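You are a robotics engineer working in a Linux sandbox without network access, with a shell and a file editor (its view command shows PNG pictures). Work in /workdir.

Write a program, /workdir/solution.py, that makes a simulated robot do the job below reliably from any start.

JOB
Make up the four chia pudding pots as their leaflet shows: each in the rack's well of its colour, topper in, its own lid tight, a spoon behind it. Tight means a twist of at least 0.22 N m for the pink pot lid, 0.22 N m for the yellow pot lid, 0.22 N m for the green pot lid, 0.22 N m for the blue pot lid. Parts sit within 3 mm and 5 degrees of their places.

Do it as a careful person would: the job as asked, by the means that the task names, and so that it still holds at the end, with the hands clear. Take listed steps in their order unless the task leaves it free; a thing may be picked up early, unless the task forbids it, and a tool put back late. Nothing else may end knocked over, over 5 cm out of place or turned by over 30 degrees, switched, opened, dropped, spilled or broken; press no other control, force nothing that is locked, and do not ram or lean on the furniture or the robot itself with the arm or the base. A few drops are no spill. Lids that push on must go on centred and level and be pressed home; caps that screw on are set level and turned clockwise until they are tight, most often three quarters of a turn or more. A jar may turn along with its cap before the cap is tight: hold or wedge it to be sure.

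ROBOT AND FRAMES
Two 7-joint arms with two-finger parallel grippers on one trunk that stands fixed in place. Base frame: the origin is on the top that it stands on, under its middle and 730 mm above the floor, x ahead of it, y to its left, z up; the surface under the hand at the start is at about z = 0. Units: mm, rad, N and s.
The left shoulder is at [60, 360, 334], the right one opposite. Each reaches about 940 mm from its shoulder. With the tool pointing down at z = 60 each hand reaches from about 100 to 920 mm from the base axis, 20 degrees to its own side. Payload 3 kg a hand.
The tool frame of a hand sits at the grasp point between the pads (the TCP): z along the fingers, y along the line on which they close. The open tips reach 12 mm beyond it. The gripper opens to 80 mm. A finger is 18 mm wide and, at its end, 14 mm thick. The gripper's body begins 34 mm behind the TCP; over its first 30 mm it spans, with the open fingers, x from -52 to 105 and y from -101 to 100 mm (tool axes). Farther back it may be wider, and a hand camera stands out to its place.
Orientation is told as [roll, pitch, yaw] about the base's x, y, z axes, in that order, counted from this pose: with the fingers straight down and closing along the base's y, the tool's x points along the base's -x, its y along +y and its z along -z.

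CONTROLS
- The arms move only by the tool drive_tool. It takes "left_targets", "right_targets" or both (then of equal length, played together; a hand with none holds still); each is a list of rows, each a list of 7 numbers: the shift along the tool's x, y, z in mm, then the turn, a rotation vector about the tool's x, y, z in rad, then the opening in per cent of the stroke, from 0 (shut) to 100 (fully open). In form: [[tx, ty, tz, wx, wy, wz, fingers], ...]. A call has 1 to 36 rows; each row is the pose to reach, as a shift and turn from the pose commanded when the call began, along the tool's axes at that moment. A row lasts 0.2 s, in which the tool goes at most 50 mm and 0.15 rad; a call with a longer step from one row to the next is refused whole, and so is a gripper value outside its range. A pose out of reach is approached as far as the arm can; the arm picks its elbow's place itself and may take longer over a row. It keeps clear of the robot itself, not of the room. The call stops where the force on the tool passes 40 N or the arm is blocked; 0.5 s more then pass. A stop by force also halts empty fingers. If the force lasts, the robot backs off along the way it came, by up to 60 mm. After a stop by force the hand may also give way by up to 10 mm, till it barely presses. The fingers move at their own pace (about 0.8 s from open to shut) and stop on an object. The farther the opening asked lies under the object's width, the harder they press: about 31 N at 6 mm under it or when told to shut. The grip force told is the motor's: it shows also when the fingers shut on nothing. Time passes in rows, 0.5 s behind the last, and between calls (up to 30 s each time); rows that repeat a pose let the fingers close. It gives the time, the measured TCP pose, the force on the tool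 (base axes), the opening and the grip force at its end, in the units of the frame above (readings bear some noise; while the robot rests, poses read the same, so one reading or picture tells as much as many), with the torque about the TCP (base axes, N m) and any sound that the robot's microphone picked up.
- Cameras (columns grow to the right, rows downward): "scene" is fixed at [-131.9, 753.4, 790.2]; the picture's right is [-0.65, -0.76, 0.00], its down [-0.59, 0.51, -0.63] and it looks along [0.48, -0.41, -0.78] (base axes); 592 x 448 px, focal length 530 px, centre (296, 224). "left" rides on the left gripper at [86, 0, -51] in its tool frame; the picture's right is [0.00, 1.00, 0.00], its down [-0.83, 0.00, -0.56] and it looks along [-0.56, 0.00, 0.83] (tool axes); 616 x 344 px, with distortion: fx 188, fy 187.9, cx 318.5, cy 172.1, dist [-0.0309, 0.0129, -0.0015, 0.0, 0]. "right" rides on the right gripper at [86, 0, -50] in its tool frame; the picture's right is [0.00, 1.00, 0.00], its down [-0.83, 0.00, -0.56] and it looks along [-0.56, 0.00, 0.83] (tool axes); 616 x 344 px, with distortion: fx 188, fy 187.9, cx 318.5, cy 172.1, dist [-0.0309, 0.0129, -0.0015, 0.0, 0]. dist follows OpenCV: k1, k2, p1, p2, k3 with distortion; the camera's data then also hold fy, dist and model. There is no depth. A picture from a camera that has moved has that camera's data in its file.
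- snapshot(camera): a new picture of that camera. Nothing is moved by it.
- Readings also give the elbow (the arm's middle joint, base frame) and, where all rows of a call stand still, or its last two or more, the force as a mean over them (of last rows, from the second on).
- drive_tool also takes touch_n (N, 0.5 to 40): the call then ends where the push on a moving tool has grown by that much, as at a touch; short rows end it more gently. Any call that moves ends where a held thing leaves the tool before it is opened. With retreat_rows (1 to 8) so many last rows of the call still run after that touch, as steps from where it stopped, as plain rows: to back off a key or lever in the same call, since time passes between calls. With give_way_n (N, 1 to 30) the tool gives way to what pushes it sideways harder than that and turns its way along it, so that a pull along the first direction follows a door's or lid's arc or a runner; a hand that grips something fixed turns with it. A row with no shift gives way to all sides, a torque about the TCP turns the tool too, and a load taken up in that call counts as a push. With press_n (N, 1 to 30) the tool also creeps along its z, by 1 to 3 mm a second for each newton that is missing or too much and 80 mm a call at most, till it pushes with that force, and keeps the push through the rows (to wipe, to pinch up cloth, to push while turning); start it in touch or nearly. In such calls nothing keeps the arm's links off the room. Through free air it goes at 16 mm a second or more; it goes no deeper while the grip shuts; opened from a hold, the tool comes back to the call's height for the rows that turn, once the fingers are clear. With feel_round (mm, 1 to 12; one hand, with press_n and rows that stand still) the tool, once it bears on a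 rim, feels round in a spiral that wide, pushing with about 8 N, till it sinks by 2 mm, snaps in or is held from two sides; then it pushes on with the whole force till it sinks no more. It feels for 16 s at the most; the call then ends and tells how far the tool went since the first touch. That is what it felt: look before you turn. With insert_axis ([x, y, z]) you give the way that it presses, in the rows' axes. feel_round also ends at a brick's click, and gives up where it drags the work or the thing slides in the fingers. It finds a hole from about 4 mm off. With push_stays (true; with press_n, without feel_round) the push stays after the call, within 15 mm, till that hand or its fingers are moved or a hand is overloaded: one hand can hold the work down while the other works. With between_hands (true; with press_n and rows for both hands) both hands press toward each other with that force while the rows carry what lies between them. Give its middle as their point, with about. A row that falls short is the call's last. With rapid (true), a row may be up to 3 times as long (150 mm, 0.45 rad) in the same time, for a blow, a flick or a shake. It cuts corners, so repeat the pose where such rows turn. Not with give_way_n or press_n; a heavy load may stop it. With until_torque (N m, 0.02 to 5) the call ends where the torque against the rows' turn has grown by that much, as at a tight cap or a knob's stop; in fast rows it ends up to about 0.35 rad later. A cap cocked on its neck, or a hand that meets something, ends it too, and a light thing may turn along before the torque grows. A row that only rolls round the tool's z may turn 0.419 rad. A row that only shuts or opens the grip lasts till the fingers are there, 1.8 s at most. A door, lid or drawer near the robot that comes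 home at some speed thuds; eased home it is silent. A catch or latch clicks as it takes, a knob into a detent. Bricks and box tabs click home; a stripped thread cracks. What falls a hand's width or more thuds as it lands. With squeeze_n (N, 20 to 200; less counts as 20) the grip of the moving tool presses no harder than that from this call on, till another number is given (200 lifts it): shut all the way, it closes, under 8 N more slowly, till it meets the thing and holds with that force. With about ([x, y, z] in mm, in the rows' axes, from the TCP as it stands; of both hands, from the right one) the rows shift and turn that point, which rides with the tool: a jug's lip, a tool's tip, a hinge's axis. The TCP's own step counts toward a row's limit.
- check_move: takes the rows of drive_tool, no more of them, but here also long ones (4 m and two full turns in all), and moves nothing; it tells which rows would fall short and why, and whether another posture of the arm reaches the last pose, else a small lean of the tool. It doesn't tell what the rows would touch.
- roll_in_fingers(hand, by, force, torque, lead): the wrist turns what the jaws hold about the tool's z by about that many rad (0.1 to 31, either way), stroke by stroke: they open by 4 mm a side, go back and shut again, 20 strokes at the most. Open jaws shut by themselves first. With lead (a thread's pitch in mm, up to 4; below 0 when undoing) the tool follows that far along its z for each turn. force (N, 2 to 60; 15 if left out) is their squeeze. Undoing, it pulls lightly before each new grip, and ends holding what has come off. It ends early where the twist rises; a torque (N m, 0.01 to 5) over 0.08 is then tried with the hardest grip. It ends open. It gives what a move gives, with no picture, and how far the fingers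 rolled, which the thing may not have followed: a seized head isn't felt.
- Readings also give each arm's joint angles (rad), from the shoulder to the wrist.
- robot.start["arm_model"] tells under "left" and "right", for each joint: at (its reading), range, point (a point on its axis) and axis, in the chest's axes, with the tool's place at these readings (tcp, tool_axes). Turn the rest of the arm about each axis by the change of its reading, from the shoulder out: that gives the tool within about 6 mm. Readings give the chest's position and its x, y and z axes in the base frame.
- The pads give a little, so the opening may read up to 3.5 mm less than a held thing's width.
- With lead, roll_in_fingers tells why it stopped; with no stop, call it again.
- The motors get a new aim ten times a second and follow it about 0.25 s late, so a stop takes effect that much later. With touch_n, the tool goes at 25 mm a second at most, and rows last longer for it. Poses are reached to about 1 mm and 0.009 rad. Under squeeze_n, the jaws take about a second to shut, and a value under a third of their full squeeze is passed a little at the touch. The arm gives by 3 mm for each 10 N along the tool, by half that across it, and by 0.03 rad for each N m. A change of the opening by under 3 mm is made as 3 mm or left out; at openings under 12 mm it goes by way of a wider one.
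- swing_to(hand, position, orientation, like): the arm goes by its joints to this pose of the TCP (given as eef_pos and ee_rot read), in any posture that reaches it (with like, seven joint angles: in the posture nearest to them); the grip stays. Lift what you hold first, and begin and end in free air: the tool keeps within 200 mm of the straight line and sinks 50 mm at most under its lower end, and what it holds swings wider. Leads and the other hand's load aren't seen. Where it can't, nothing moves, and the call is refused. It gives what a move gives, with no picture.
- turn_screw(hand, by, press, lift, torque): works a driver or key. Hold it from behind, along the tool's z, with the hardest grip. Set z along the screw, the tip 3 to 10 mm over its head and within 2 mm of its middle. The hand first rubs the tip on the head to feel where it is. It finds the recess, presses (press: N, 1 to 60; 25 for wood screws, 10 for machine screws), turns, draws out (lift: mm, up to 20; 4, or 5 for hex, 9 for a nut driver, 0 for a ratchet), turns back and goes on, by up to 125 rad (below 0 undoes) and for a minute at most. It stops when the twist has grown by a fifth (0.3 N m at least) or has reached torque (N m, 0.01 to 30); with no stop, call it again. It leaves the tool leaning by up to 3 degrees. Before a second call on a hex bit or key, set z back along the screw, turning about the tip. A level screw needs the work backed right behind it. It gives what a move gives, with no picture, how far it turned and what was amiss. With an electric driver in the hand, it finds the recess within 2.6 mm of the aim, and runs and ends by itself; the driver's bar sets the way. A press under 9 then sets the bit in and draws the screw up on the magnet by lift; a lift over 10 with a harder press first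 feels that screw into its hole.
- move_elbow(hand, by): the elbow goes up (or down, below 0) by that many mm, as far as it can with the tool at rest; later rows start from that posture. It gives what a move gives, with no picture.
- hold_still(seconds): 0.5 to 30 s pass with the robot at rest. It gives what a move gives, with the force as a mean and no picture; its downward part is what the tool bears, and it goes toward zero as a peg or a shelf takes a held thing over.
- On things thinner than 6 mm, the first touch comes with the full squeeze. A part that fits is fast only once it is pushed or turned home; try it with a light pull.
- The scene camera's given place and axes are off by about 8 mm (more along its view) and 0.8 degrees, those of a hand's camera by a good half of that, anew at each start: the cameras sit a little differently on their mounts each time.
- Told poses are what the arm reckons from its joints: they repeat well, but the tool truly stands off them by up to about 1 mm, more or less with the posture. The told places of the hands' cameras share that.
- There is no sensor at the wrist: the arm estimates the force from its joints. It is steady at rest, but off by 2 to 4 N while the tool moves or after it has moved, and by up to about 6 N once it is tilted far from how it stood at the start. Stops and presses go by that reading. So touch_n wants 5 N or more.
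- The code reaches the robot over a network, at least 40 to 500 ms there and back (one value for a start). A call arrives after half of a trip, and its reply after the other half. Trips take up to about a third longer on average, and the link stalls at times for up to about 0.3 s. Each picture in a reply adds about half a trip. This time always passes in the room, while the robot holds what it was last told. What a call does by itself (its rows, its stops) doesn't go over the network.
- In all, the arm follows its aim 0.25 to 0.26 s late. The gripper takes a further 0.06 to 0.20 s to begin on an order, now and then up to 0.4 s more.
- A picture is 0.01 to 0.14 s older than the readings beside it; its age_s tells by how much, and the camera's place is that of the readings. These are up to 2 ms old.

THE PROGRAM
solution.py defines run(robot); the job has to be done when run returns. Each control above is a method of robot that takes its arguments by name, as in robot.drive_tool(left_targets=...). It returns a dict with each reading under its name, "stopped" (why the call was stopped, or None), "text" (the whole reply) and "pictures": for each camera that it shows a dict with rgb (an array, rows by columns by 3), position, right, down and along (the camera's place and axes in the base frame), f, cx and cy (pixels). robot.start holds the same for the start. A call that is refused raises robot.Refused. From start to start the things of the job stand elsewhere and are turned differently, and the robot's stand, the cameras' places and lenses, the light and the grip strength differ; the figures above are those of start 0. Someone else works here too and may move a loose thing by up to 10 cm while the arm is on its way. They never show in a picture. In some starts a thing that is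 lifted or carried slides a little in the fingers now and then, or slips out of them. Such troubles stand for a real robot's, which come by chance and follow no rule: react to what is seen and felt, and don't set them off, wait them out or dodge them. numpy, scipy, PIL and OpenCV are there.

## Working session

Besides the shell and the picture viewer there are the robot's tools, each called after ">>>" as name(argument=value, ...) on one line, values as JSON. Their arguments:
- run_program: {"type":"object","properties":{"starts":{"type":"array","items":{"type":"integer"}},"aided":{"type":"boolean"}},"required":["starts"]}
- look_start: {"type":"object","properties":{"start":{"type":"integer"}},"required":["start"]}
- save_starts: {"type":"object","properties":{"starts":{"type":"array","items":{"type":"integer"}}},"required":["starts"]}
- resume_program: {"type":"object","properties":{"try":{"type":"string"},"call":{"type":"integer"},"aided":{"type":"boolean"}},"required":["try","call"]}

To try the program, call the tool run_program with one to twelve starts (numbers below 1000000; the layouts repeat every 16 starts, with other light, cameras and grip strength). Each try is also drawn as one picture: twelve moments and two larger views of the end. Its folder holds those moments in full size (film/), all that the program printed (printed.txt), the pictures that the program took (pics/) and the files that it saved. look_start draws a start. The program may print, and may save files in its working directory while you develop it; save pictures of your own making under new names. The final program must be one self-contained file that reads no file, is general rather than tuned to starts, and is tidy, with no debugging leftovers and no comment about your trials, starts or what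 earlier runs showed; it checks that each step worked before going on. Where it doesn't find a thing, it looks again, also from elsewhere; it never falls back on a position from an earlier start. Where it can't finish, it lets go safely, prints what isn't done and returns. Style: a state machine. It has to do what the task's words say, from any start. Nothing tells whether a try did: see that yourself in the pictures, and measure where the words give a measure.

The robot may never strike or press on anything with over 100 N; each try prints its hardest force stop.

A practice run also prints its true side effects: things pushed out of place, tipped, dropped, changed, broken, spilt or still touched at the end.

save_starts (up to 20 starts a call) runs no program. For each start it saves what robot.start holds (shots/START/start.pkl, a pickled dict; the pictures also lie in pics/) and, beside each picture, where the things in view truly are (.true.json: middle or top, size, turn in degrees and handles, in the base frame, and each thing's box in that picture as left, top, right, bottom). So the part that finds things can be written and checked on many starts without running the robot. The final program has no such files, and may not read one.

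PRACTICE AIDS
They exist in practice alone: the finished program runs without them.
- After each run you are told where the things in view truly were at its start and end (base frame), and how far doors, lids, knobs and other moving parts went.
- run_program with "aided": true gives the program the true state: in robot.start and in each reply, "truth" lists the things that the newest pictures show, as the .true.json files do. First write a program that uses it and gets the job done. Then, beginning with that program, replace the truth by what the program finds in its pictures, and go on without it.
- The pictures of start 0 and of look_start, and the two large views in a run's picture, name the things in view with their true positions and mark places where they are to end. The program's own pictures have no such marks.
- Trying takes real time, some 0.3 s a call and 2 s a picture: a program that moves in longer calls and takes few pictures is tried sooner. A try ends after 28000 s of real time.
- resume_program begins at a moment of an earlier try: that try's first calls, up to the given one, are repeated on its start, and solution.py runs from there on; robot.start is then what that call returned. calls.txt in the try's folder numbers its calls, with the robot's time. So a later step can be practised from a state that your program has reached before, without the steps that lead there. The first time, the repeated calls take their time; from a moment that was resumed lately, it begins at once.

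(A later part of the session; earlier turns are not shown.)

```bash
cd /workdir; d=$(ls -d runs/*/ | tail -1); grep -v CK $d/printed.txt | cut -c1-250; grep CK $d/printed.txt | awk '$2==45' | cut -c1-330
```

```text
right t 4.1 to [ 350 -450  350] at [350.7, -449.4, 350.2] [0.0, 0.002, 0.0] F [-1.3, -0.3, 0.4] M [0.06, 0.02, -0.1] w 79.9 0.1 stop None q [0.166, -0.881, -0.398, 2.721, -0.318, 1.278, 0.0] []
left t 7.6 to [122.5   5.5 260. ] at [122.7, 6.2, 260.0] [0.003, 0.003, -1.396] F [0.3, 1.4, -1.2] M [-0.22, -0.04, 0.01] w 79.9 0.0 stop None q [0.841, -0.565, 0.574, 2.744, 0.368, 0.925, -0.284] []
left t 23.3 to [122.5   5.5 260. ] at [122.1, 4.9, 260.1] [0.0, 0.0, -1.394] F [0.2, 1.8, -0.9] M [-0.21, 0.05, 0.05] w 79.9 0.0 stop None q [0.843, -0.564, 0.572, 2.744, 0.372, 0.922, -0.284] []
left t 26.6 to [122.5   5.5 260. ] at [122.8, 5.9, 260.0] [0.003, -0.003, -2.972] F [0.1, 1.4, -1.8] M [-0.39, 0.15, -0.17] w 79.9 0.1 stop None q [1.147, -0.504, 0.258, 2.759, 0.168, 0.874, -1.707] []
left t 29.9 to [122.5   5.5 260. ] at [122.5, 5.1, 259.7] [0.002, -0.003, 1.749] F [0.5, 0.2, 0.5] M [-0.02, 0.23, -0.08] w 79.9 0.1 stop None q [1.407, -0.482, -0.01, 2.756, -0.005, 0.871, -3.133] []
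left t 47.8 to [122.5   5.5 260. ] at [122.5, 5.1, 260.5] [0.005, 0.002, -2.965] F [0.4, -0.2, -0.9] M [-0.06, 0.23, 0.15] w 79.9 0.1 stop None q [1.127, -0.504, 0.281, 2.758, 0.173, 0.876, -1.702] []
left t 51.2 to [122.5   5.5 260. ] at [122.5, 5.7, 259.7] [-0.002, 0.005, -1.396] F [0.3, 0.0, -1.1] M [-0.05, 0.13, 0.02] w 79.9 0.1 stop None q [0.841, -0.562, 0.571, 2.742, 0.37, 0.927, -0.288] []
left t 53.6 to [335.8 128.6 260. ] at [336.0, 129.0, 259.9] [0.002, -0.004, -0.696] F [-0.6, -0.1, -0.3] M [-0.08, -0.03, 0.08] w 79.9 0.1 stop None q [0.367, -0.515, 0.344, 2.756, 0.215, 0.881, -0.166] []
left t 69.2 to [335.8 128.6 260. ] at [335.6, 128.6, 260.0] [0.004, -0.003, -0.698] F [-0.6, 0.2, -0.3] M [-0.13, -0.05, 0.1] w 79.9 0.1 stop None q [0.367, -0.515, 0.346, 2.758, 0.215, 0.881, -0.164] []
left t 72.5 to [335.8 128.6 260. ] at [335.3, 128.2, 260.6] [-0.005, -0.009, -2.274] F [0.2, 0.5, 0.1] M [-0.19, 0.26, 0.07] w 79.9 0.1 stop None q [0.661, -0.483, 0.037, 2.754, 0.033, 0.876, -1.602] []
left t 75.8 to [335.8 128.6 260. ] at [336.0, 128.2, 259.9] [0.0, 0.0, 2.447] F [-0.2, 0.7, -0.4] M [-0.2, 0.19, 0.05] w 79.9 0.1 stop None q [0.944, -0.497, -0.255, 2.756, -0.157, 0.876, -3.016] []
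left t 93.9 to [335.8 128.6 260. ] at [335.6, 129.2, 259.6] [-0.002, -0.002, -2.265] F [0.8, -0.2, -1.7] M [-0.16, 0.29, 0.1] w 79.9 0.1 stop None q [0.663, -0.487, 0.035, 2.759, 0.023, 0.869, -1.585] []
left t 97.2 to [335.8 128.6 260. ] at [336.2, 128.2, 260.6] [0.005, -0.005, -0.697] F [0.3, -0.2, -1.7] M [-0.04, 0.12, 0.12] w 79.9 0.1 stop None q [0.36, -0.515, 0.354, 2.754, 0.218, 0.881, -0.166] []
left t 99.5 to [420. 360. 260.] at [420.2, 360.3, 259.4] [-0.002, 0.003, 0.0] F [0.4, -0.5, -0.4] M [0.06, 0.08, -0.01] w 79.9 0.1 stop None q [-0.084, -0.483, 0.086, 2.756, 0.054, 0.871, -0.044] []
left t 115.4 to [420. 360. 260.] at [420.2, 359.8, 260.8] [0.002, 0.0, -0.002] F [-0.6, 0.3, -0.7] M [-0.1, 0.06, 0.11] w 79.9 0.0 stop None q [-0.084, -0.487, 0.089, 2.756, 0.052, 0.873, -0.04] []
left t 118.7 to [420. 360. 260.] at [420.3, 359.3, 259.8] [-0.002, 0.002, -1.576] F [0.8, 1.1, -0.4] M [-0.19, 0.22, 0.15] w 79.9 0.1 stop None q [0.206, -0.494, -0.211, 2.756, -0.133, 0.876, -1.471] []
left t 122.0 to [420. 360. 260.] at [420.1, 360.2, 260.0] [0.0, 0.004, -3.142] F [-0.6, 0.1, -0.6] M [-0.14, 0.1, 0.23] w 79.9 0.0 stop None q [0.496, -0.55, -0.515, 2.749, -0.333, 0.906, -2.885] []
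left t 140.0 to [420. 360. 260.] at [420.1, 360.6, 259.5] [-0.002, 0.002, -1.562] F [-0.3, 0.7, -0.9] M [-0.18, -0.12, 0.11] w 79.9 0.0 stop None q [0.206, -0.494, -0.216, 2.756, -0.134, 0.876, -1.461] []
left t 143.3 to [420. 360. 260.] at [420.0, 360.1, 260.1] [-0.002, -0.002, 0.007] F [0.1, 1.4, -1.0] M [-0.34, 0.1, 0.17] w 79.9 0.1 stop None q [-0.07, -0.487, 0.073, 2.759, 0.047, 0.869, -0.03] []
left t 145.6 to [314.6 614.6 260. ] at [315.5, 615.0, 259.9] [-0.002, 0.002, 0.775] F [0.8, 0.6, -1.2] M [-0.16, 0.04, -0.01] w 79.9 0.0 stop None q [-0.59, -0.49, -0.202, 2.752, -0.122, 0.876, 0.086] []
left t 161.3 to [314.6 614.6 260. ] at [315.6, 614.2, 260.0] [0.004, 0.0, 0.791] F [2.0, 0.9, -0.6] M [-0.14, 0.32, 0.16] w 79.9 0.1 stop None q [-0.593, -0.49, -0.195, 2.754, -0.124, 0.874, 0.103] []
left t 164.6 to [314.6 614.6 260. ] at [314.2, 614.9, 260.3] [0.005, -0.005, -0.787] F [0.1, -0.4, 0.7] M [-0.11, 0.13, -0.02] w 79.9 0.2 stop None q [-0.302, -0.548, -0.504, 2.751, -0.321, 0.902, -1.328] []
left t 167.9 to [314.6 614.6 260. ] at [314.4, 614.3, 259.8] [0.0, -0.004, -2.358] F [0.4, 1.0, -0.4] M [-0.33, 0.2, 0.21] w 79.9 0.1 stop None q [-0.002, -0.668, -0.799, 2.728, -0.555, 0.997, -2.712] []
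left t 185.8 to [314.6 614.6 260. ] at [315.2, 614.2, 260.4] [0.002, 0.007, -0.78] F [0.3, 0.8, -0.1] M [-0.29, 0.15, 0.2] w 79.9 0.0 stop None q [-0.302, -0.545, -0.496, 2.749, -0.326, 0.908, -1.311] []
left t 189.1 to [314.6 614.6 260. ] at [314.0, 614.9, 259.3] [-0.002, 0.002, 0.785] F [0.5, 0.9, -0.8] M [-0.1, 0.02, 0.06] w 79.9 0.0 stop None q [-0.586, -0.492, -0.209, 2.756, -0.126, 0.874, 0.094] []
left t 191.0 to [153.2 707.7 260. ] at [153.3, 707.9, 259.8] [-0.009, 0.002, 1.31] F [0.1, -0.6, -1.3] M [-0.11, 0.09, 0.05] w 79.9 0.1 stop None q [-0.922, -0.522, -0.407, 2.752, -0.243, 0.892, 0.188] []
left t 206.6 to [153.2 707.7 260. ] at [153.3, 707.6, 260.6] [0.002, -0.003, 1.309] F [0.7, 0.0, -1.0] M [-0.02, 0.19, 0.12] w 79.9 0.0 stop None q [-0.925, -0.525, -0.396, 2.754, -0.255, 0.89, 0.197] []
left t 209.9 to [153.2 707.7 260. ] at [153.6, 708.0, 259.9] [0.0, 0.005, -0.263] F [0.4, -1.2, 0.0] M [0.12, -0.06, 0.05] w 79.9 0.0 stop None q [-0.63, -0.611, -0.695, 2.737, -0.475, 0.955, -1.204] []
left t 213.3 to [153.2 707.7 260. ] at [153.2, 708.0, 259.8] [0.003, 0.0, -1.829] F [-0.2, 0.2, -1.1] M [0.06, -0.05, 0.15] w 79.9 0.0 stop None q [-0.351, -0.803, -0.96, 2.709, -0.721, 1.093, -2.578] []
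left t 231.2 to [153.2 707.7 260. ] at [152.6, 707.6, 259.6] [0.002, 0.002, -0.26] F [0.0, 0.3, 0.5] M [-0.18, 0.12, -0.06] w 79.9 0.0 stop None q [-0.641, -0.611, -0.689, 2.74, -0.466, 0.951, -1.21] []
left t 234.5 to [153.2 707.7 260. ] at [152.8, 707.2, 260.0] [0.002, 0.002, 1.311] F [0.4, 0.9, -0.4] M [-0.14, 0.27, 0.06] w 79.9 0.0 stop None q [-0.934, -0.52, -0.389, 2.752, -0.246, 0.894, 0.192] []
CK 45 0 130 0 left hand would fall short: row 2, 3 (row 2: joint 4 at its end (1 is at the shoulder); short by 130.0 mm and 0.0 rad; no clear posture reaches the last pose from here)
CK 45 0 130 10 left hand would fall short: row 2, 3 (row 2: joint 4 at its end (1 is at the shoulder); short by 83.0 mm and 0.0 rad; no clear posture reaches the last pose from here)
CK 45 0 130 20 left hand would fall short: row 2, 3 (row 2: joint 4 at its end (1 is at the shoulder); short by 32.0 mm and 0.0 rad; no clear posture reaches the last pose from here; it does with the tool turned by [-0.367, 0.367, 0.0] rad about the base axes)
CK 45 0 130 28 left hand would fall short: row 3 (row 3: the arm would meet the robot's body; short by 50.0 mm and 0.0 rad; no clear posture reaches the last pose from here; it does with the tool turned by [-0.489, 0.035, 0.175] rad about the base axes)
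CK 45 0 130 35 left hand would fall short: row 3 (row 3: the arm would meet the robot's body; short by 26.0 mm and 0.0 rad; no clear posture reaches the last pose from here; it does with the tool turned by [-0.244, 0.017, 0.105] rad about the base axes)
CK 45 0 130 42 left hand would fall short: row 3 (row 3: the arm would meet the robot's body; short by 5.0 mm and 0.0 rad; no clear posture reaches the last pose from here; it does with the tool turned by [-0.227, 0.035, 0.122] rad about the base axes)
CK 45 0 150 0 left hand would fall short: row 2, 3 (row 2: joint 4 at its end (1 is at the shoulder); short by 110.0 mm and 0.0 rad; no clear posture reaches the last pose from here)
CK 45 0 150 10 left hand would fall short: row 2, 3 (row 2: joint 4 at its end (1 is at the shoulder); short by 63.0 mm and 0.0 rad; no clear posture reaches the last pose from here; it does with the tool turned by [-0.524, 0.0, 0.07] rad about the base axes)
CK 45 0 150 20 left hand would fall short: row 2, 3 (row 2: joint 4 at its end (1 is at the shoulder); short by 9.0 mm and 0.0 rad; no clear posture reaches the last pose from here; it does with the tool turned by [-0.192, 0.192, 0.0] rad about the base axes)
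CK 45 0 150 28 left hand would fall short: row 3 (row 3: the arm would meet the robot's body; short by 19.0 mm and 0.0 rad; no clear posture reaches the last pose from here; it does with the tool turned by [-0.244, 0.017, 0.087] rad about the base axes)
CK 45 0 150 35 every row is in reach
CK 45 0 150 42 every row is in reach
CK 45 0 170 0 left hand would fall short: row 2, 3 (row 2: joint 4 at its end (1 is at the shoulder); short by 90.0 mm and 0.0 rad; no clear posture reaches the last pose from here; it does with the tool turned by [-0.524, 0.0, 0.0] rad about the base axes)
CK 45 0 170 10 left hand would fall short: row 2, 3 (row 2: joint 4 at its end (1 is at the shoulder); short by 40.0 mm and 0.0 rad; no clear posture reaches the last pose from here; it does with the tool turned by [-0.192, 0.192, 0.0] rad about the base axes)
CK 45 0 170 20 left hand would fall short: row 3 (row 3: the arm would meet the robot's body; short by 11.0 mm and 0.0 rad; no clear posture reaches the last pose from here; it does with the tool turned by [-0.262, 0.0, 0.07] rad about the base axes)
CK 45 0 170 28 every row is in reach
CK 45 0 170 35 every row is in reach
CK 45 0 170 42 every row is in reach
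CK 45 0 200 0 left hand would fall short: row 2, 3 (row 2: joint 4 at its end (1 is at the shoulder); short by 58.0 mm and 0.0 rad; no clear posture reaches the last pose from here; it does with the tool turned by [-0.262, 0.0, 0.0] rad about the base axes)
CK 45 0 200 10 left hand would fall short: row 2 (row 2: joint 4 at its end (1 is at the shoulder); short by 9.0 mm and 0.0 rad; another posture of the arm reaches the last pose)
CK 45 0 200 20 every row is in reach
CK 45 0 200 28 every row is in reach
CK 45 0 200 35 every row is in reach
CK 45 0 200 42 every row is in reach
CK 45 0 230 0 left hand would fall short: row 2, 3 (row 2: joint 4 at its end (1 is at the shoulder); short by 24.0 mm and 0.0 rad; another posture of the arm reaches the last pose)
CK 45 0 230 10 every row is in reach
CK 45 0 230 20 every row is in reach
CK 45 0 230 28 every row is in reach
CK 45 0 230 35 every row is in reach
CK 45 0 230 42 every row is in reach
CK 45 0 260 0 every row is in reach
CK 45 0 260 10 every row is in reach
CK 45 0 260 20 every row is in reach
CK 45 0 260 28 every row is in reach
CK 45 0 260 35 every row is in reach
CK 45 0 260 42 every row is in reach
CK 45 1 130 0 left hand would fall short: row 2, 3 (row 2: the arm would meet the robot's body; short by 153.0 mm and 0.0 rad; no clear posture reaches the last pose from here; it does with the tool turned by [-0.524, 0.0, 0.0] rad about the base axes)
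CK 45 1 130 10 left hand would fall short: row 2, 3 (row 2: the arm would meet the robot's body; short by 108.0 mm and 0.0 rad; no clear posture reaches the last pose from here; it does with the tool turned by [-0.262, 0.0, 0.035] rad about the base axes)
CK 45 1 130 20 left hand would fall short: row 2, 3 (row 2: the arm would meet the robot's body; short by 61.0 mm and 0.0 rad; another posture of the arm reaches the last pose)
CK 45 1 130 28 left hand would fall short: row 2, 3 (row 2: the arm would meet the robot's body; short by 24.0 mm and 0.0 rad; another posture of the arm reaches the last pose)
CK 45 1 130 35 every row is in reach
CK 45 1 130 42 every row is in reach
CK 45 1 150 0 left hand would fall short: row 2, 3 (row 2: the arm would meet the robot's body; short by 134.0 mm and 0.0 rad; another posture of the arm reaches the last pose)
CK 45 1 150 10 left hand would fall short: row 2, 3 (row 2: the arm would meet the robot's body; short by 87.0 mm and 0.0 rad; another posture of the arm reaches the last pose)
CK 45 1 150 20 left hand would fall short: row 2, 3 (row 2: the arm would meet the robot's body; short by 40.0 mm and 0.0 rad; another posture of the arm reaches the last pose)
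CK 45 1 150 28 left hand would fall short: row 3 (row 3: joint 4, 7 at its end (1 is at the shoulder); short by 40.0 mm and 0.0 rad; another posture of the arm reaches the last pose)
CK 45 1 150 35 every row is in reach
CK 45 1 150 42 every row is in reach
CK 45 1 170 0 left hand would fall short: row 2, 3 (row 2: the arm would meet the robot's body; short by 113.0 mm and 0.0 rad; another posture of the arm reaches the last pose)
CK 45 1 170 10 left hand would fall short: row 2, 3 (row 2: the arm would meet the robot's body; short by 68.0 mm and 0.0 rad; another posture of the arm reaches the last pose)
CK 45 1 170 20 left hand would fall short: row 2, 3 (row 2: the arm would meet the robot's body; short by 20.0 mm and 0.0 rad; another posture of the arm reaches the last pose)
CK 45 1 170 28 every row is in reach
CK 45 1 170 35 every row is in reach
CK 45 1 170 42 every row is in reach
CK 45 1 200 0 left hand would fall short: row 2, 3 (row 2: the arm would meet the robot's body; short by 84.0 mm and 0.0 rad; another posture of the arm reaches the last pose)
CK 45 1 200 10 left hand would fall short: row 2, 3 (row 2: the arm would meet the robot's body; short by 38.0 mm and 0.0 rad; another posture of the arm reaches the last pose)
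CK 45 1 200 20 every row is in reach
CK 45 1 200 28 every row is in reach
CK 45 1 200 35 every row is in reach
CK 45 1 200 42 every row is in reach
CK 45 1 230 0 left hand would fall short: row 2, 3 (row 2: the arm would meet the robot's body; short by 54.0 mm and 0.0 rad; another posture of the arm reaches the last pose)
CK 45 1 230 10 left hand would fall short: row 2, 3 (row 2: the arm would meet the robot's body; short by 8.0 mm and 0.0 rad; another posture of the arm reaches the last pose)
CK 45 1 230 20 every row is in reach
CK 45 1 230 28 every row is in reach
CK 45 1 230 35 every row is in reach
CK 45 1 230 42 every row is in reach
CK 45 1 260 0 left hand would fall short: row 2, 3 (row 2: the arm would meet the robot's body; short by 24.0 mm and 0.0 rad; another posture of the arm reaches the last pose)
CK 45 1 260 10 every row is in reach
CK 45 1 260 20 every row is in reach
CK 45 1 260 28 every row is in reach
CK 45 1 260 35 every row is in reach
CK 45 1 260 42 every row is in reach
```

```bash
cd /workdir; ls; ls dev runs; cat dev/base.py; cat dev/kin.py; cat sh.sh pm.py mont.py
```

```text
dev
mont.py
pics
pm.py
runs
sh.sh
shots
solution.py
start0
v
dev:
base.py
kin.py

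runs:
002_start5
003_start0
004_start0
005_start0
006_start0
007_start0
008_start0
009_start0
010_start0
011_start0
import math, time, pickle
import numpy as np, cv2
from scipy.spatial.transform import Rotation as Rot
R0=np.diag([-1.,1.,-1.])
def rpy2R(r): return Rot.from_euler('xyz',r).as_matrix()@R0
def R2rpy(R): return Rot.from_matrix(R@R0).as_euler('xyz')
def Rz(a): return Rot.from_rotvec([0,0,a]).as_matrix()
def Ry(a): return Rot.from_rotvec([0,a,0]).as_matrix()
def Rx(a): return Rot.from_rotvec([a,0,0]).as_matrix()
class B:
    def __init__(s,robot):
        s.r=robot; s.last=robot.start; s.g={'left':100,'right':100}; s.pics=[]
    def pose(s,h): return np.array(s.last[h+'_eef_pos'],float), rpy2R(s.last[h+'_ee_rot'])
    def upd(s,res):
        if 'left_eef_pos' in res: s.last=res
        return res
    def rows(s,h,p,R,g=None,step=40,rs=0.14,n=None,hold=0):
        p0,Rr=s.pose(h)
        if g is not None: s.g[h]=g
        if R is None: R=Rr
        d=Rr.T@(np.array(p,float)-p0); w=Rot.from_matrix(Rr.T@R).as_rotvec()
        n=n or max(1,math.ceil(np.linalg.norm(d)/step),math.ceil(np.linalg.norm(w)/rs))
        rows=[list(d*k/n)+list(w*k/n)+[s.g[h]] for k in range(1,n+1)]
        return [[float(x) for x in r] for r in rows+[rows[-1]]*hold]
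    def move(s,h,p,R=None,g=None,step=40,rs=0.14,n=None,hold=0,**kw):
        res=s.upd(s.r.drive_tool(**{h+'_targets':s.rows(h,p,R,g,step,rs,n,hold)},**kw))
        s.say(h,res,p); return res
    def say(s,h,res,p=None):
        print(h,'t',res['clock'],'to',None if p is None else np.round(p,1),'at',res[h+'_eef_pos'],res[h+'_ee_rot'],'F',res[h+'_ft_force'],'M',res[h+'_moment'],'w',res[h+'_grip_width'],res[h+'_grip_force'],'stop',res['stopped'],'q',res[h+'_joint angles'], list(res.get('pictures',{}).keys()))
    def snap(s,c):
        res=s.r.snapshot(camera=c); return res['pictures'][c]
def extra(r):
    L=r['text'].split('\n'); i=[k for k,l in enumerate(L) if l.startswith('chest axes')]
    if i and L[i[0]+1:]: print('   >>',L[i[0]+1:], {k:r[k] for k in r if not k.startswith(('left_','right_','chest','stopped','right joints','left joints')) and k not in ('text','stopped','clock','pictures','truth')})
def tr(b,at=(308,121),r=None):
    r=r or b.r.snapshot(camera='right')
    print('   TRUTH',[(t['name'],t['centre'],t['yaw'],t['tilt']) for t in r['truth'] if np.hypot(t['centre'][0]-at[0],t['centre'][1]-at[1])<20 or 'rack' in t['name']])
import numpy as np, pickle
from scipy.spatial.transform import Rotation as Rot
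from scipy.optimize import least_squares
st=pickle.load(open('/workdir/shots/0/start.pkl','rb'))
def fk(m,q,chest=np.array([0,0,334.])):
    R=np.eye(3); t=np.zeros(3); P=[]
    for i in range(7):
        p=np.array(m['point'][i]); P.append(R@p+t+chest)
        Ri=Rot.from_rotvec(np.array(m['axis'][i])*(q[i]-m['at'][i])).as_matrix()
        t=R@(p-Ri@p)+t; R=R@Ri
    return R@np.array(m['tcp'])+t+chest, R@np.array(m['tool_axes']).T, np.array(P)
if __name__=='__main__':
    for h in ['left','right']:
        m=st['arm_model'][h]
        print(h); p,R,P=fk(m,np.zeros(7)); print(p.round(1),R.round(3),P.round(1))
        for i in range(7):
            q=np.zeros(7); q[i]=.1; print(i,Rot.from_matrix(fk(m,q)[1]@R.T).as_rotvec().round(3))
d=${1:-$(ls -d runs/*/ | tail -1)}
cat $d/printed.txt | sed 's/ q \[.*//; s/white pot //; s/ pudding pot//; s/granola //; s/green pot //; s/to None//; s/\.0,/,/g; s/\.0\]/]/g; s/stop None//' | cut -c1-240
import cv2,glob,numpy as np,sys
# pm.py rundir pattern start count cols scale
d,pat=sys.argv[1],sys.argv[2]; s,n,cols,sc=int(sys.argv[3]),int(sys.argv[4]),int(sys.argv[5]),float(sys.argv[6])
fs=[f for f in sorted(glob.glob(f'{d}/pics/*{pat}.png'),key=lambda f:int(f.split('/')[-1].split('_')[0])) if '/000_' not in f and 'scene' not in f][s:s+n]
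ims=[]
for f in fs:
    i=cv2.imread(f)[::-1,::-1]
    if len(sys.argv)>7:
        x0,y0,x1,y1=map(int,sys.argv[7].split(',')); i=i[y0:y1,x0:x1]
    i=cv2.resize(i,None,fx=sc,fy=sc,interpolation=cv2.INTER_CUBIC)
    i=(255*(i/255.)**0.75).astype(np.uint8); cv2.putText(i,f.split('/')[-1],(5,18),0,0.6,(0,255,255),2); ims.append(i)
while len(ims)%cols: ims.append(np.zeros_like(ims[0]))
cv2.imwrite('v/a.png',np.vstack([np.hstack(ims[i:i+cols]) for i in range(0,len(ims),cols)]))
import sys, cv2, numpy as np
def mont(files, out, cols=4, scale=1.0):
    ims=[cv2.imread(f) for f in files]
    h=max(i.shape[0] for i in ims); w=max(i.shape[1] for i in ims)
    rows=(len(ims)+cols-1)//cols
    M=np.zeros((rows*h,cols*w,3),np.uint8)
    for k,i in enumerate(ims):
        M[(k//cols)*h:(k//cols)*h+i.shape[0],(k%cols)*w:(k%cols)*w+i.shape[1]]=i
    if scale!=1: M=cv2.resize(M,None,fx=scale,fy=scale,interpolation=cv2.INTER_CUBIC if scale>1 else cv2.INTER_AREA)
    cv2.imwrite(out,M)
if __name__=='__main__':
    mont(sys.argv[4:],sys.argv[1],int(sys.argv[2]),float(sys.argv[3]))
```

```bash
cd /workdir; python3 -c "
import json,pickle
for s in (0,3):
    t=json.load(open(f'shots/{s}/pics/000_scene.true.json'))
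    print(type(t))
    for x in (t if isinstance(t,list) else t.get('things',t)): print(x)
d=pickle.load(open('shots/0/start.pkl','rb'))
print(d.keys())
print(d['arm_model'])
print({k:v for k,v in d['pictures']['left'].items() if k!='rgb'})
print(d['text'])
"; ls shots/0/pics
```

```text
<class 'dict'>
{'name': 'white pot rack', 'centre': [323.0, 250.0, 20.0], 'size': [340.0, 102.0, 40.0], 'yaw': -90.0, 'tilt': 0, 'foot_top_z': [0.0, 40.0], 'box': [254, 147, 413, 277]}
{'name': 'pink pudding pot', 'centre': [370.0, -64.0, 39.0], 'size': [54.0, 54.0, 78.0], 'yaw': -104.0, 'tilt': 0, 'foot_top_z': [0.0, 78.0], 'box': [417, 98, 449, 141]}
{'name': 'bamboo spoon', 'centre': [471.0, 319.0, 20.0], 'size': [23.0, 7.0, 119.0], 'yaw': 90.0, 'tilt': 90, 'foot_top_z': [16.0, 23.0], 'box': [245, 163, 286, 199]}
{'name': 'yellow pudding pot', 'centre': [442.0, 415.0, 39.0], 'size': [54.0, 54.0, 78.0], 'yaw': -78.0, 'tilt': 0, 'foot_top_z': [0.0, 78.0], 'box': [219, 182, 250, 230]}
{'name': 'granola topper', 'centre': [213.0, 480.0, 13.0], 'size': [52.0, 52.0, 26.0], 'yaw': -117.0, 'tilt': 0, 'foot_top_z': [0.0, 26.0], 'box': [269, 298, 301, 331]}
{'name': 'bamboo spoon', 'centre': [471.0, 273.0, 20.0], 'size': [23.0, 7.0, 119.0], 'yaw': 90.0, 'tilt': 90, 'foot_top_z': [16.0, 23.0], 'box': [263, 153, 304, 188]}
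{'name': 'green pudding pot', 'centre': [310.0, 547.0, 39.0], 'size': [54.0, 54.0, 78.0], 'yaw': 106.0, 'tilt': 0, 'foot_top_z': [0.0, 78.0], 'box': [198, 265, 235, 317]}
{'name': 'strawberry topper', 'centre': [345.0, 470.0, 13.0], 'size': [52.0, 52.0, 26.0], 'yaw': -93.0, 'tilt': 0, 'foot_top_z': [0.0, 26.0], 'box': [227, 246, 257, 276]}
{'name': 'bamboo spoon', 'centre': [471.0, 227.0, 20.0], 'size': [23.0, 7.0, 119.0], 'yaw': 90.0, 'tilt': 90, 'foot_top_z': [16.0, 23.0], 'box': [280, 144, 321, 178]}
{'name': 'blue pudding pot', 'centre': [429.0, 97.0, 39.0], 'size': [54.0, 54.0, 78.0], 'yaw': -107.0, 'tilt': 0, 'foot_top_z': [0.0, 78.0], 'box': [346, 115, 375, 159]}
{'name': 'granola topper', 'centre': [323.0, 11.0, 13.0], 'size': [52.0, 52.0, 26.0], 'yaw': -89.0, 'tilt': 0, 'foot_top_z': [0.0, 26.0], 'box': [411, 142, 437, 166]}
{'name': 'bamboo spoon', 'centre': [471.0, 181.0, 20.0], 'size': [23.0, 7.0, 119.0], 'yaw': 90.0, 'tilt': 90, 'foot_top_z': [16.0, 23.0], 'box': [297, 135, 338, 167]}
{'name': 'pink pot lid', 'centre': [100.0, 504.0, 14.0], 'size': [59.0, 59.0, 28.0], 'yaw': -139.0, 'tilt': 0, 'foot_top_z': [0.0, 28.0], 'box': [300, 354, 340, 398]}
{'name': 'green pot lid', 'centre': [506.0, -87.0, 14.0], 'size': [59.0, 59.0, 28.0], 'yaw': 72.0, 'tilt': 0, 'foot_top_z': [0.0, 28.0], 'box': [379, 83, 406, 108]}
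{'name': 'blue pot lid', 'centre': [460.0, 560.0, 14.0], 'size': [59.0, 59.0, 28.0], 'yaw': -71.0, 'tilt': 0, 'foot_top_z': [0.0, 28.0], 'box': [146, 231, 182, 266]}
{'name': 'grey spoon comb', 'centre': [455.0, 250.0, 10.0], 'size': [180.0, 72.0, 20.0], 'yaw': -90.0, 'tilt': 0, 'foot_top_z': [0.0, 20.0], 'box': [252, 142, 341, 207]}
<class 'dict'>
{'name': 'white pot rack', 'centre': [323.0, 150.0, 20.0], 'size': [340.0, 102.0, 40.0], 'yaw': -90.0, 'tilt': 0, 'foot_top_z': [0.0, 40.0], 'box': [259, 182, 363, 304]}
{'name': 'pink pudding pot', 'centre': [320.0, -150.0, 39.0], 'size': [54.0, 54.0, 78.0], 'yaw': -79.0, 'tilt': 0, 'foot_top_z': [0.0, 78.0], 'box': [350, 140, 374, 176]}
{'name': 'bamboo spoon', 'centre': [457.0, 176.0, 20.0], 'size': [23.0, 7.0, 119.0], 'yaw': 89.0, 'tilt': 90, 'foot_top_z': [16.0, 23.0], 'box': [230, 218, 279, 237]}
{'name': 'yellow pudding pot', 'centre': [478.0, 306.0, 39.0], 'size': [54.0, 54.0, 78.0], 'yaw': -102.0, 'tilt': 0, 'foot_top_z': [0.0, 78.0], 'box': [202, 234, 231, 278]}
{'name': 'granola topper', 'centre': [164.0, 242.0, 13.0], 'size': [52.0, 52.0, 26.0], 'yaw': -110.0, 'tilt': 0, 'foot_top_z': [0.0, 26.0], 'box': [358, 277, 383, 303]}
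{'name': 'bamboo spoon', 'centre': [457.0, 130.0, 20.0], 'size': [23.0, 7.0, 119.0], 'yaw': 89.0, 'tilt': 90, 'foot_top_z': [16.0, 23.0], 'box': [240, 206, 288, 225]}
{'name': 'green pudding pot', 'centre': [326.0, 476.0, 39.0], 'size': [54.0, 54.0, 78.0], 'yaw': 101.0, 'tilt': 0, 'foot_top_z': [0.0, 78.0], 'box': [228, 316, 260, 366]}
{'name': 'strawberry topper', 'centre': [201.0, 332.0, 13.0], 'size': [52.0, 52.0, 26.0], 'yaw': -74.0, 'tilt': 0, 'foot_top_z': [0.0, 26.0], 'box': [324, 301, 351, 329]}
{'name': 'bamboo spoon', 'centre': [456.0, 84.0, 20.0], 'size': [23.0, 7.0, 119.0], 'yaw': 89.0, 'tilt': 90, 'foot_top_z': [16.0, 23.0], 'box': [249, 195, 297, 213]}
{'name': 'blue pudding pot', 'centre': [460.0, -54.0, 39.0], 'size': [54.0, 54.0, 78.0], 'yaw': -94.0, 'tilt': 0, 'foot_top_z': [0.0, 78.0], 'box': [284, 147, 306, 184]}
{'name': 'granola topper', 'centre': [384.0, -67.0, 13.0], 'size': [52.0, 52.0, 26.0], 'yaw': -101.0, 'tilt': 0, 'foot_top_z': [0.0, 26.0], 'box': [315, 168, 336, 187]}
{'name': 'bamboo spoon', 'centre': [456.0, 38.0, 20.0], 'size': [23.0, 7.0, 119.0], 'yaw': 89.0, 'tilt': 90, 'foot_top_z': [16.0, 23.0], 'box': [258, 185, 305, 201]}
{'name': 'pink pot lid', 'centre': [193.0, 431.0, 14.0], 'size': [59.0, 59.0, 28.0], 'yaw': -27.0, 'tilt': 0, 'foot_top_z': [0.0, 28.0], 'box': [305, 338, 339, 374]}
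{'name': 'yellow pot lid', 'centre': [230.0, -91.0, 14.0], 'size': [59.0, 59.0, 28.0], 'yaw': -54.0, 'tilt': 0, 'foot_top_z': [0.0, 28.0], 'box': [376, 178, 401, 201]}
{'name': 'green pot lid', 'centre': [514.0, -184.0, 14.0], 'size': [59.0, 59.0, 28.0], 'yaw': -111.0, 'tilt': 0, 'foot_top_z': [0.0, 28.0], 'box': [285, 132, 307, 153]}
{'name': 'blue pot lid', 'centre': [445.0, 406.0, 14.0], 'size': [59.0, 59.0, 28.0], 'yaw': -114.0, 'tilt': 0, 'foot_top_z': [0.0, 28.0], 'box': [191, 287, 222, 319]}
dict_keys(['stopped', 'text', 'clock', 'left_eef_pos', 'left_ee_rot', 'left_ft_force', 'left_moment', 'left_grip_width', 'left_grip_force', 'left_joint angles', 'left_elbow', 'right_eef_pos', 'right_ee_rot', 'right_ft_force', 'right_moment', 'right_grip_width', 'right_grip_force', 'right_joint angles', 'right_elbow', 'chest position', 'chest axes', 'pictures', 'arm_model'])
{'left': {'at': [-0.14556, -0.39811, 0.05585, 2.72987, 0.02915, 0.8121, -0.11921], 'range': [[-2.86234, 2.86234], [-1.72788, 1.72788], [-2.86234, 2.86234], [0.10472, 3.03687], [-2.86234, 2.86234], [-0.57596, 3.12414], [-3.64774, 2.07694]], 'point': [[60.0, 360.0, 0.0], [60.0, 360.0, 0.0], [-61.2, 342.2, 291.3], [14.6, 348.7, 323.3], [347.6, 384.6, 118.1], [347.6, 384.6, 118.1], [434.7, 394.6, 10.9]], 'axis': [[0.0, 0.0, -1.0], [-0.1451, 0.9894, 0.0], [0.3836, 0.0562, -0.9218], [-0.094, 0.9953, 0.0216], [-0.7193, -0.0829, 0.6898], [-0.1139, 0.9935, 0.0006], [0.0025, -0.0003, 1.0]], 'slides': [False, False, False, False, False, False, False], 'tcp': [434.5, 394.7, -89.1], 'tool_axes': [[-1.0, 0.005, 0.0025], [0.005, 1.0, 0.0003], [-0.0025, 0.0003, -1.0]]}, 'right': {'at': [0.61313, 0.19618, 0.08203, 1.77448, -0.01745, 1.17199, 0.70058], 'range': [[-2.86234, 2.86234], [-1.72788, 1.72788], [-2.86234, 2.86234],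 [0.10472, 3.03687], [-2.86234, 2.86234], [-0.57596, 3.12414], [-3.64774, 2.07694]], 'point': [[60.0, -360.0, 0.0], [60.0, -360.0, 0.0], [110.4, -324.5, 310.0], [172.5, -272.6, 293.9], [468.4, -25.0, 220.7], [468.4, -25.0, 220.7], [535.7, 31.6, 113.6]], 'axis': [[0.0, 0.0, 1.0], [-0.5754, 0.8179, 0.0], [0.1595, 0.1122, 0.9808], [-0.6392, 0.7689, 0.016], [0.7045, 0.5938, -0.3887], [-0.6445, 0.7646, -0.0001], [-0.0002, -0.0003, -1.0]], 'slides': [False, False, False, False, False, False, False], 'tcp': [535.7, 31.6, 13.6], 'tool_axes': [[-1.0, 0.0002, 0.0002], [0.0002, 1.0, -0.0003], [-0.0002, -0.0003, -1.0]]}}
{'position': array([348.7, 394.8, 296.5]), 'right': array([5.9e-03, 1.0e+00, 6.0e-04]), 'down': array([ 0.8282, -0.0052,  0.5605]), 'along': array([ 0.5605, -0.0029, -0.8282]), 'f': 188.0, 'cx': 318.5, 'cy': 172.1, 'fy': 187.9, 'dist': array([-0.0309,  0.0129, -0.0015,  0.    ,  0.    ]), 'model': 'radial', 'age_s': 0.019}
clock: 0.0
left_eef_pos: [434.5, 394.6, 244.7]
left_ee_rot: [0.0, 0.002, -0.005]
left_ft_force: [0.0, 0.0, 0.0]
left_moment: [0.0, 0.0, 0.0]
left_grip_width: 79.9
left_grip_force: 0.0
left_joint angles: [-0.145, -0.398, 0.056, 2.73, 0.03, 0.812, -0.119]
left_elbow: [15.0, 348.8, 657.0]
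right_eef_pos: [535.8, 31.5, 347.7]
right_ee_rot: [0.0, 0.0, 0.0]
right_ft_force: [0.0, 0.0, 0.0]
right_moment: [0.0, 0.0, 0.0]
right_grip_width: 79.9
right_grip_force: 0.0
right_joint angles: [0.613, 0.195, 0.082, 1.775, -0.017, 1.171, 0.7]
right_elbow: [172.0, -272.9, 627.9]
chest position: [0.1, -0.0, 334.1]
chest axes: [[1.0, 0.0, 0.0], [0.0, 1.0, 0.0], [0.0, 0.0, 1.0]]
000_left.json
000_left.png
000_left.true.json
000_right.json
000_right.png
000_right.true.json
000_scene.json
000_scene.png
000_scene.true.json
```

View /workdir/start0/pics/000_scene.png

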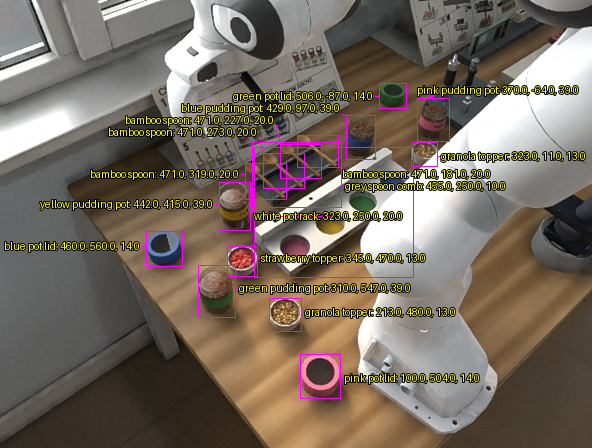

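```bash
cd /workdir; ls runs/004_start0/pics/*.png | wc -l; python3 pm.py runs/004_start0 right 0 9 3 1.0; cp v/a.png v/b.png;  python3 pm.py runs/005_start0 "" 0 12 3 1.0; python3 - <<'E'
import json,glob
for s in range(16):
    T={}
    for c in ('scene','left','right'):
        t=json.load(open(f'shots/{s}/pics/000_{c}.true.json'))
        L=t if isinstance(t,list) else [v for v in t.values() if isinstance(v,list) and v and isinstance(v[0],dict)][0]
        for x in L: T[(x['name'],tuple(x['centre']))]=x
    print(s,' '.join(f"{k[0].replace(' pudding pot','P').replace(' pot lid','L').replace(' topper','T').replace('white pot ','').replace('bamboo ','').replace('grey spoon ','')}({k[1][0]:.0f},{k[1][1]:.0f})" for k in sorted(T) if 'bamboo' not in k[0]))
E
```

```text
11
0 blueL(460,560) blueP(429,97) granolaT(213,480) granolaT(323,11) greenL(506,-87) greenP(310,547) comb(455,250) pinkL(100,504) pinkP(370,-64) strawberryT(345,470) rack(323,250) yellowP(442,415)
1 blueL(554,466) blueP(478,-68) granolaT(195,371) granolaT(347,-84) greenL(470,-173) greenP(377,461) pinkL(198,465) pinkP(390,-167) pudding leaflet(629,150) strawberryT(227,295) rack(334,148) yellowP(449,326)
2 blueL(431,360) blueP(436,-142) granolaT(345,-196) greenL(458,-279) comb(405,50) pinkL(161,250) pinkP(300,-273) pudding leaflet(583,11) strawberryT(151,137) rack(272,51) yellowL(199,-205) yellowP(399,185)
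3 blueL(445,406) blueP(460,-54) granolaT(164,242) granolaT(384,-67) greenL(514,-184) greenP(326,476) pinkL(193,431) pinkP(320,-150) strawberryT(201,332) rack(323,150) yellowL(230,-91) yellowP(478,306)
4 blueP(444,184) granolaT(128,526) granolaT(353,135) greenL(499,51) greenP(341,666) pinkL(152,626) pinkP(392,34) strawberryT(108,161) strawberryT(363,590) rack(323,350) yellowL(185,243) yellowP(484,493)
5 blueP(424,-115) granolaT(186,226) granolaT(330,-174) greenL(552,-267) greenP(347,357) pinkL(233,368) pinkP(360,-259) strawberryT(154,-242) strawberryT(325,285) rack(323,50) yellowL(219,-96) yellowP(494,216)
6 blueP(501,-45) granolaT(181,267) granolaT(330,-73) greenL(477,-152) greenP(393,454) pinkL(212,469) pinkP(346,-153) strawberryT(169,-140) strawberryT(313,403) rack(314,152) yellowL(164,-46) yellowP(491,304)
7 blueL(506,378) blueP(436,-60) granolaT(72,212) granolaT(313,-120) greenL(473,-194) greenP(306,407) pinkL(180,381) silver pole(363,-310) strawberryT(89,-203) rack(273,100) yellowL(106,-8) yellowP(407,286)
8 blueP(453,60) granolaT(209,349) granolaT(365,27) greenL(548,-56) greenP(427,444) pinkL(99,513) pinkP(333,-55) strawberryT(139,-22) strawberryT(343,480) rack(323,250) yellowL(195,131) yellowP(499,389)
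9 blueP(492,148) granolaT(161,510) granolaT(332,136) greenL(555,43) greenP(327,662) pinkL(176,628) pinkP(393,56) strawberryT(95,103) strawberryT(321,572) rack(323,350) yellowL(184,216) yellowP(473,572)
10 blueL(468,659) blueP(462,134) granolaT(174,485) granolaT(361,118) greenL(554,29) greenP(365,651) pinkP(345,40) strawberryT(141,47) strawberryT(232,578) rack(323,350) yellowL(127,205) yellowP(500,568)
11 blueP(441,-111) granolaT(214,127) granolaT(336,-167) greenL(482,-194) greenP(306,354) pinkL(180,259) pinkP(399,-269) strawberryT(299,-242) strawberryT(370,268) rack(323,50) yellowL(185,-93) yellowP(483,208)
12 blueP(462,-135) granolaT(184,194) granolaT(319,-165) greenL(504,-256) greenP(347,352) pinkL(193,352) pinkP(381,-257) strawberryT(133,-224) strawberryT(329,271) rack(336,51) yellowL(206,-96) yellowP(483,253)
13 blueL(544,618) blueP(488,185) granolaT(397,117) greenL(498,11) greenP(366,673) pinkL(218,541) pinkP(330,36) strawberryT(119,66) strawberryT(363,576) rack(334,347) yellowL(185,162) yellowP(457,559)
14 blueP(457,195) granolaT(180,489) granolaT(330,110) greenL(524,76) greenP(368,661) pinkL(141,664) pinkP(331,32) strawberryT(149,45) strawberryT(209,572) rack(323,350) yellowL(137,176) yellowP(465,571)
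15 blueP(443,-121) granolaT(134,144) granolaT(343,-172) greenL(505,-279) greenP(324,363) pinkL(220,345) pinkP(325,-255) strawberryT(177,-263) strawberryT(327,276) rack(300,50) yellowL(185,-146) yellowP(415,266)
```

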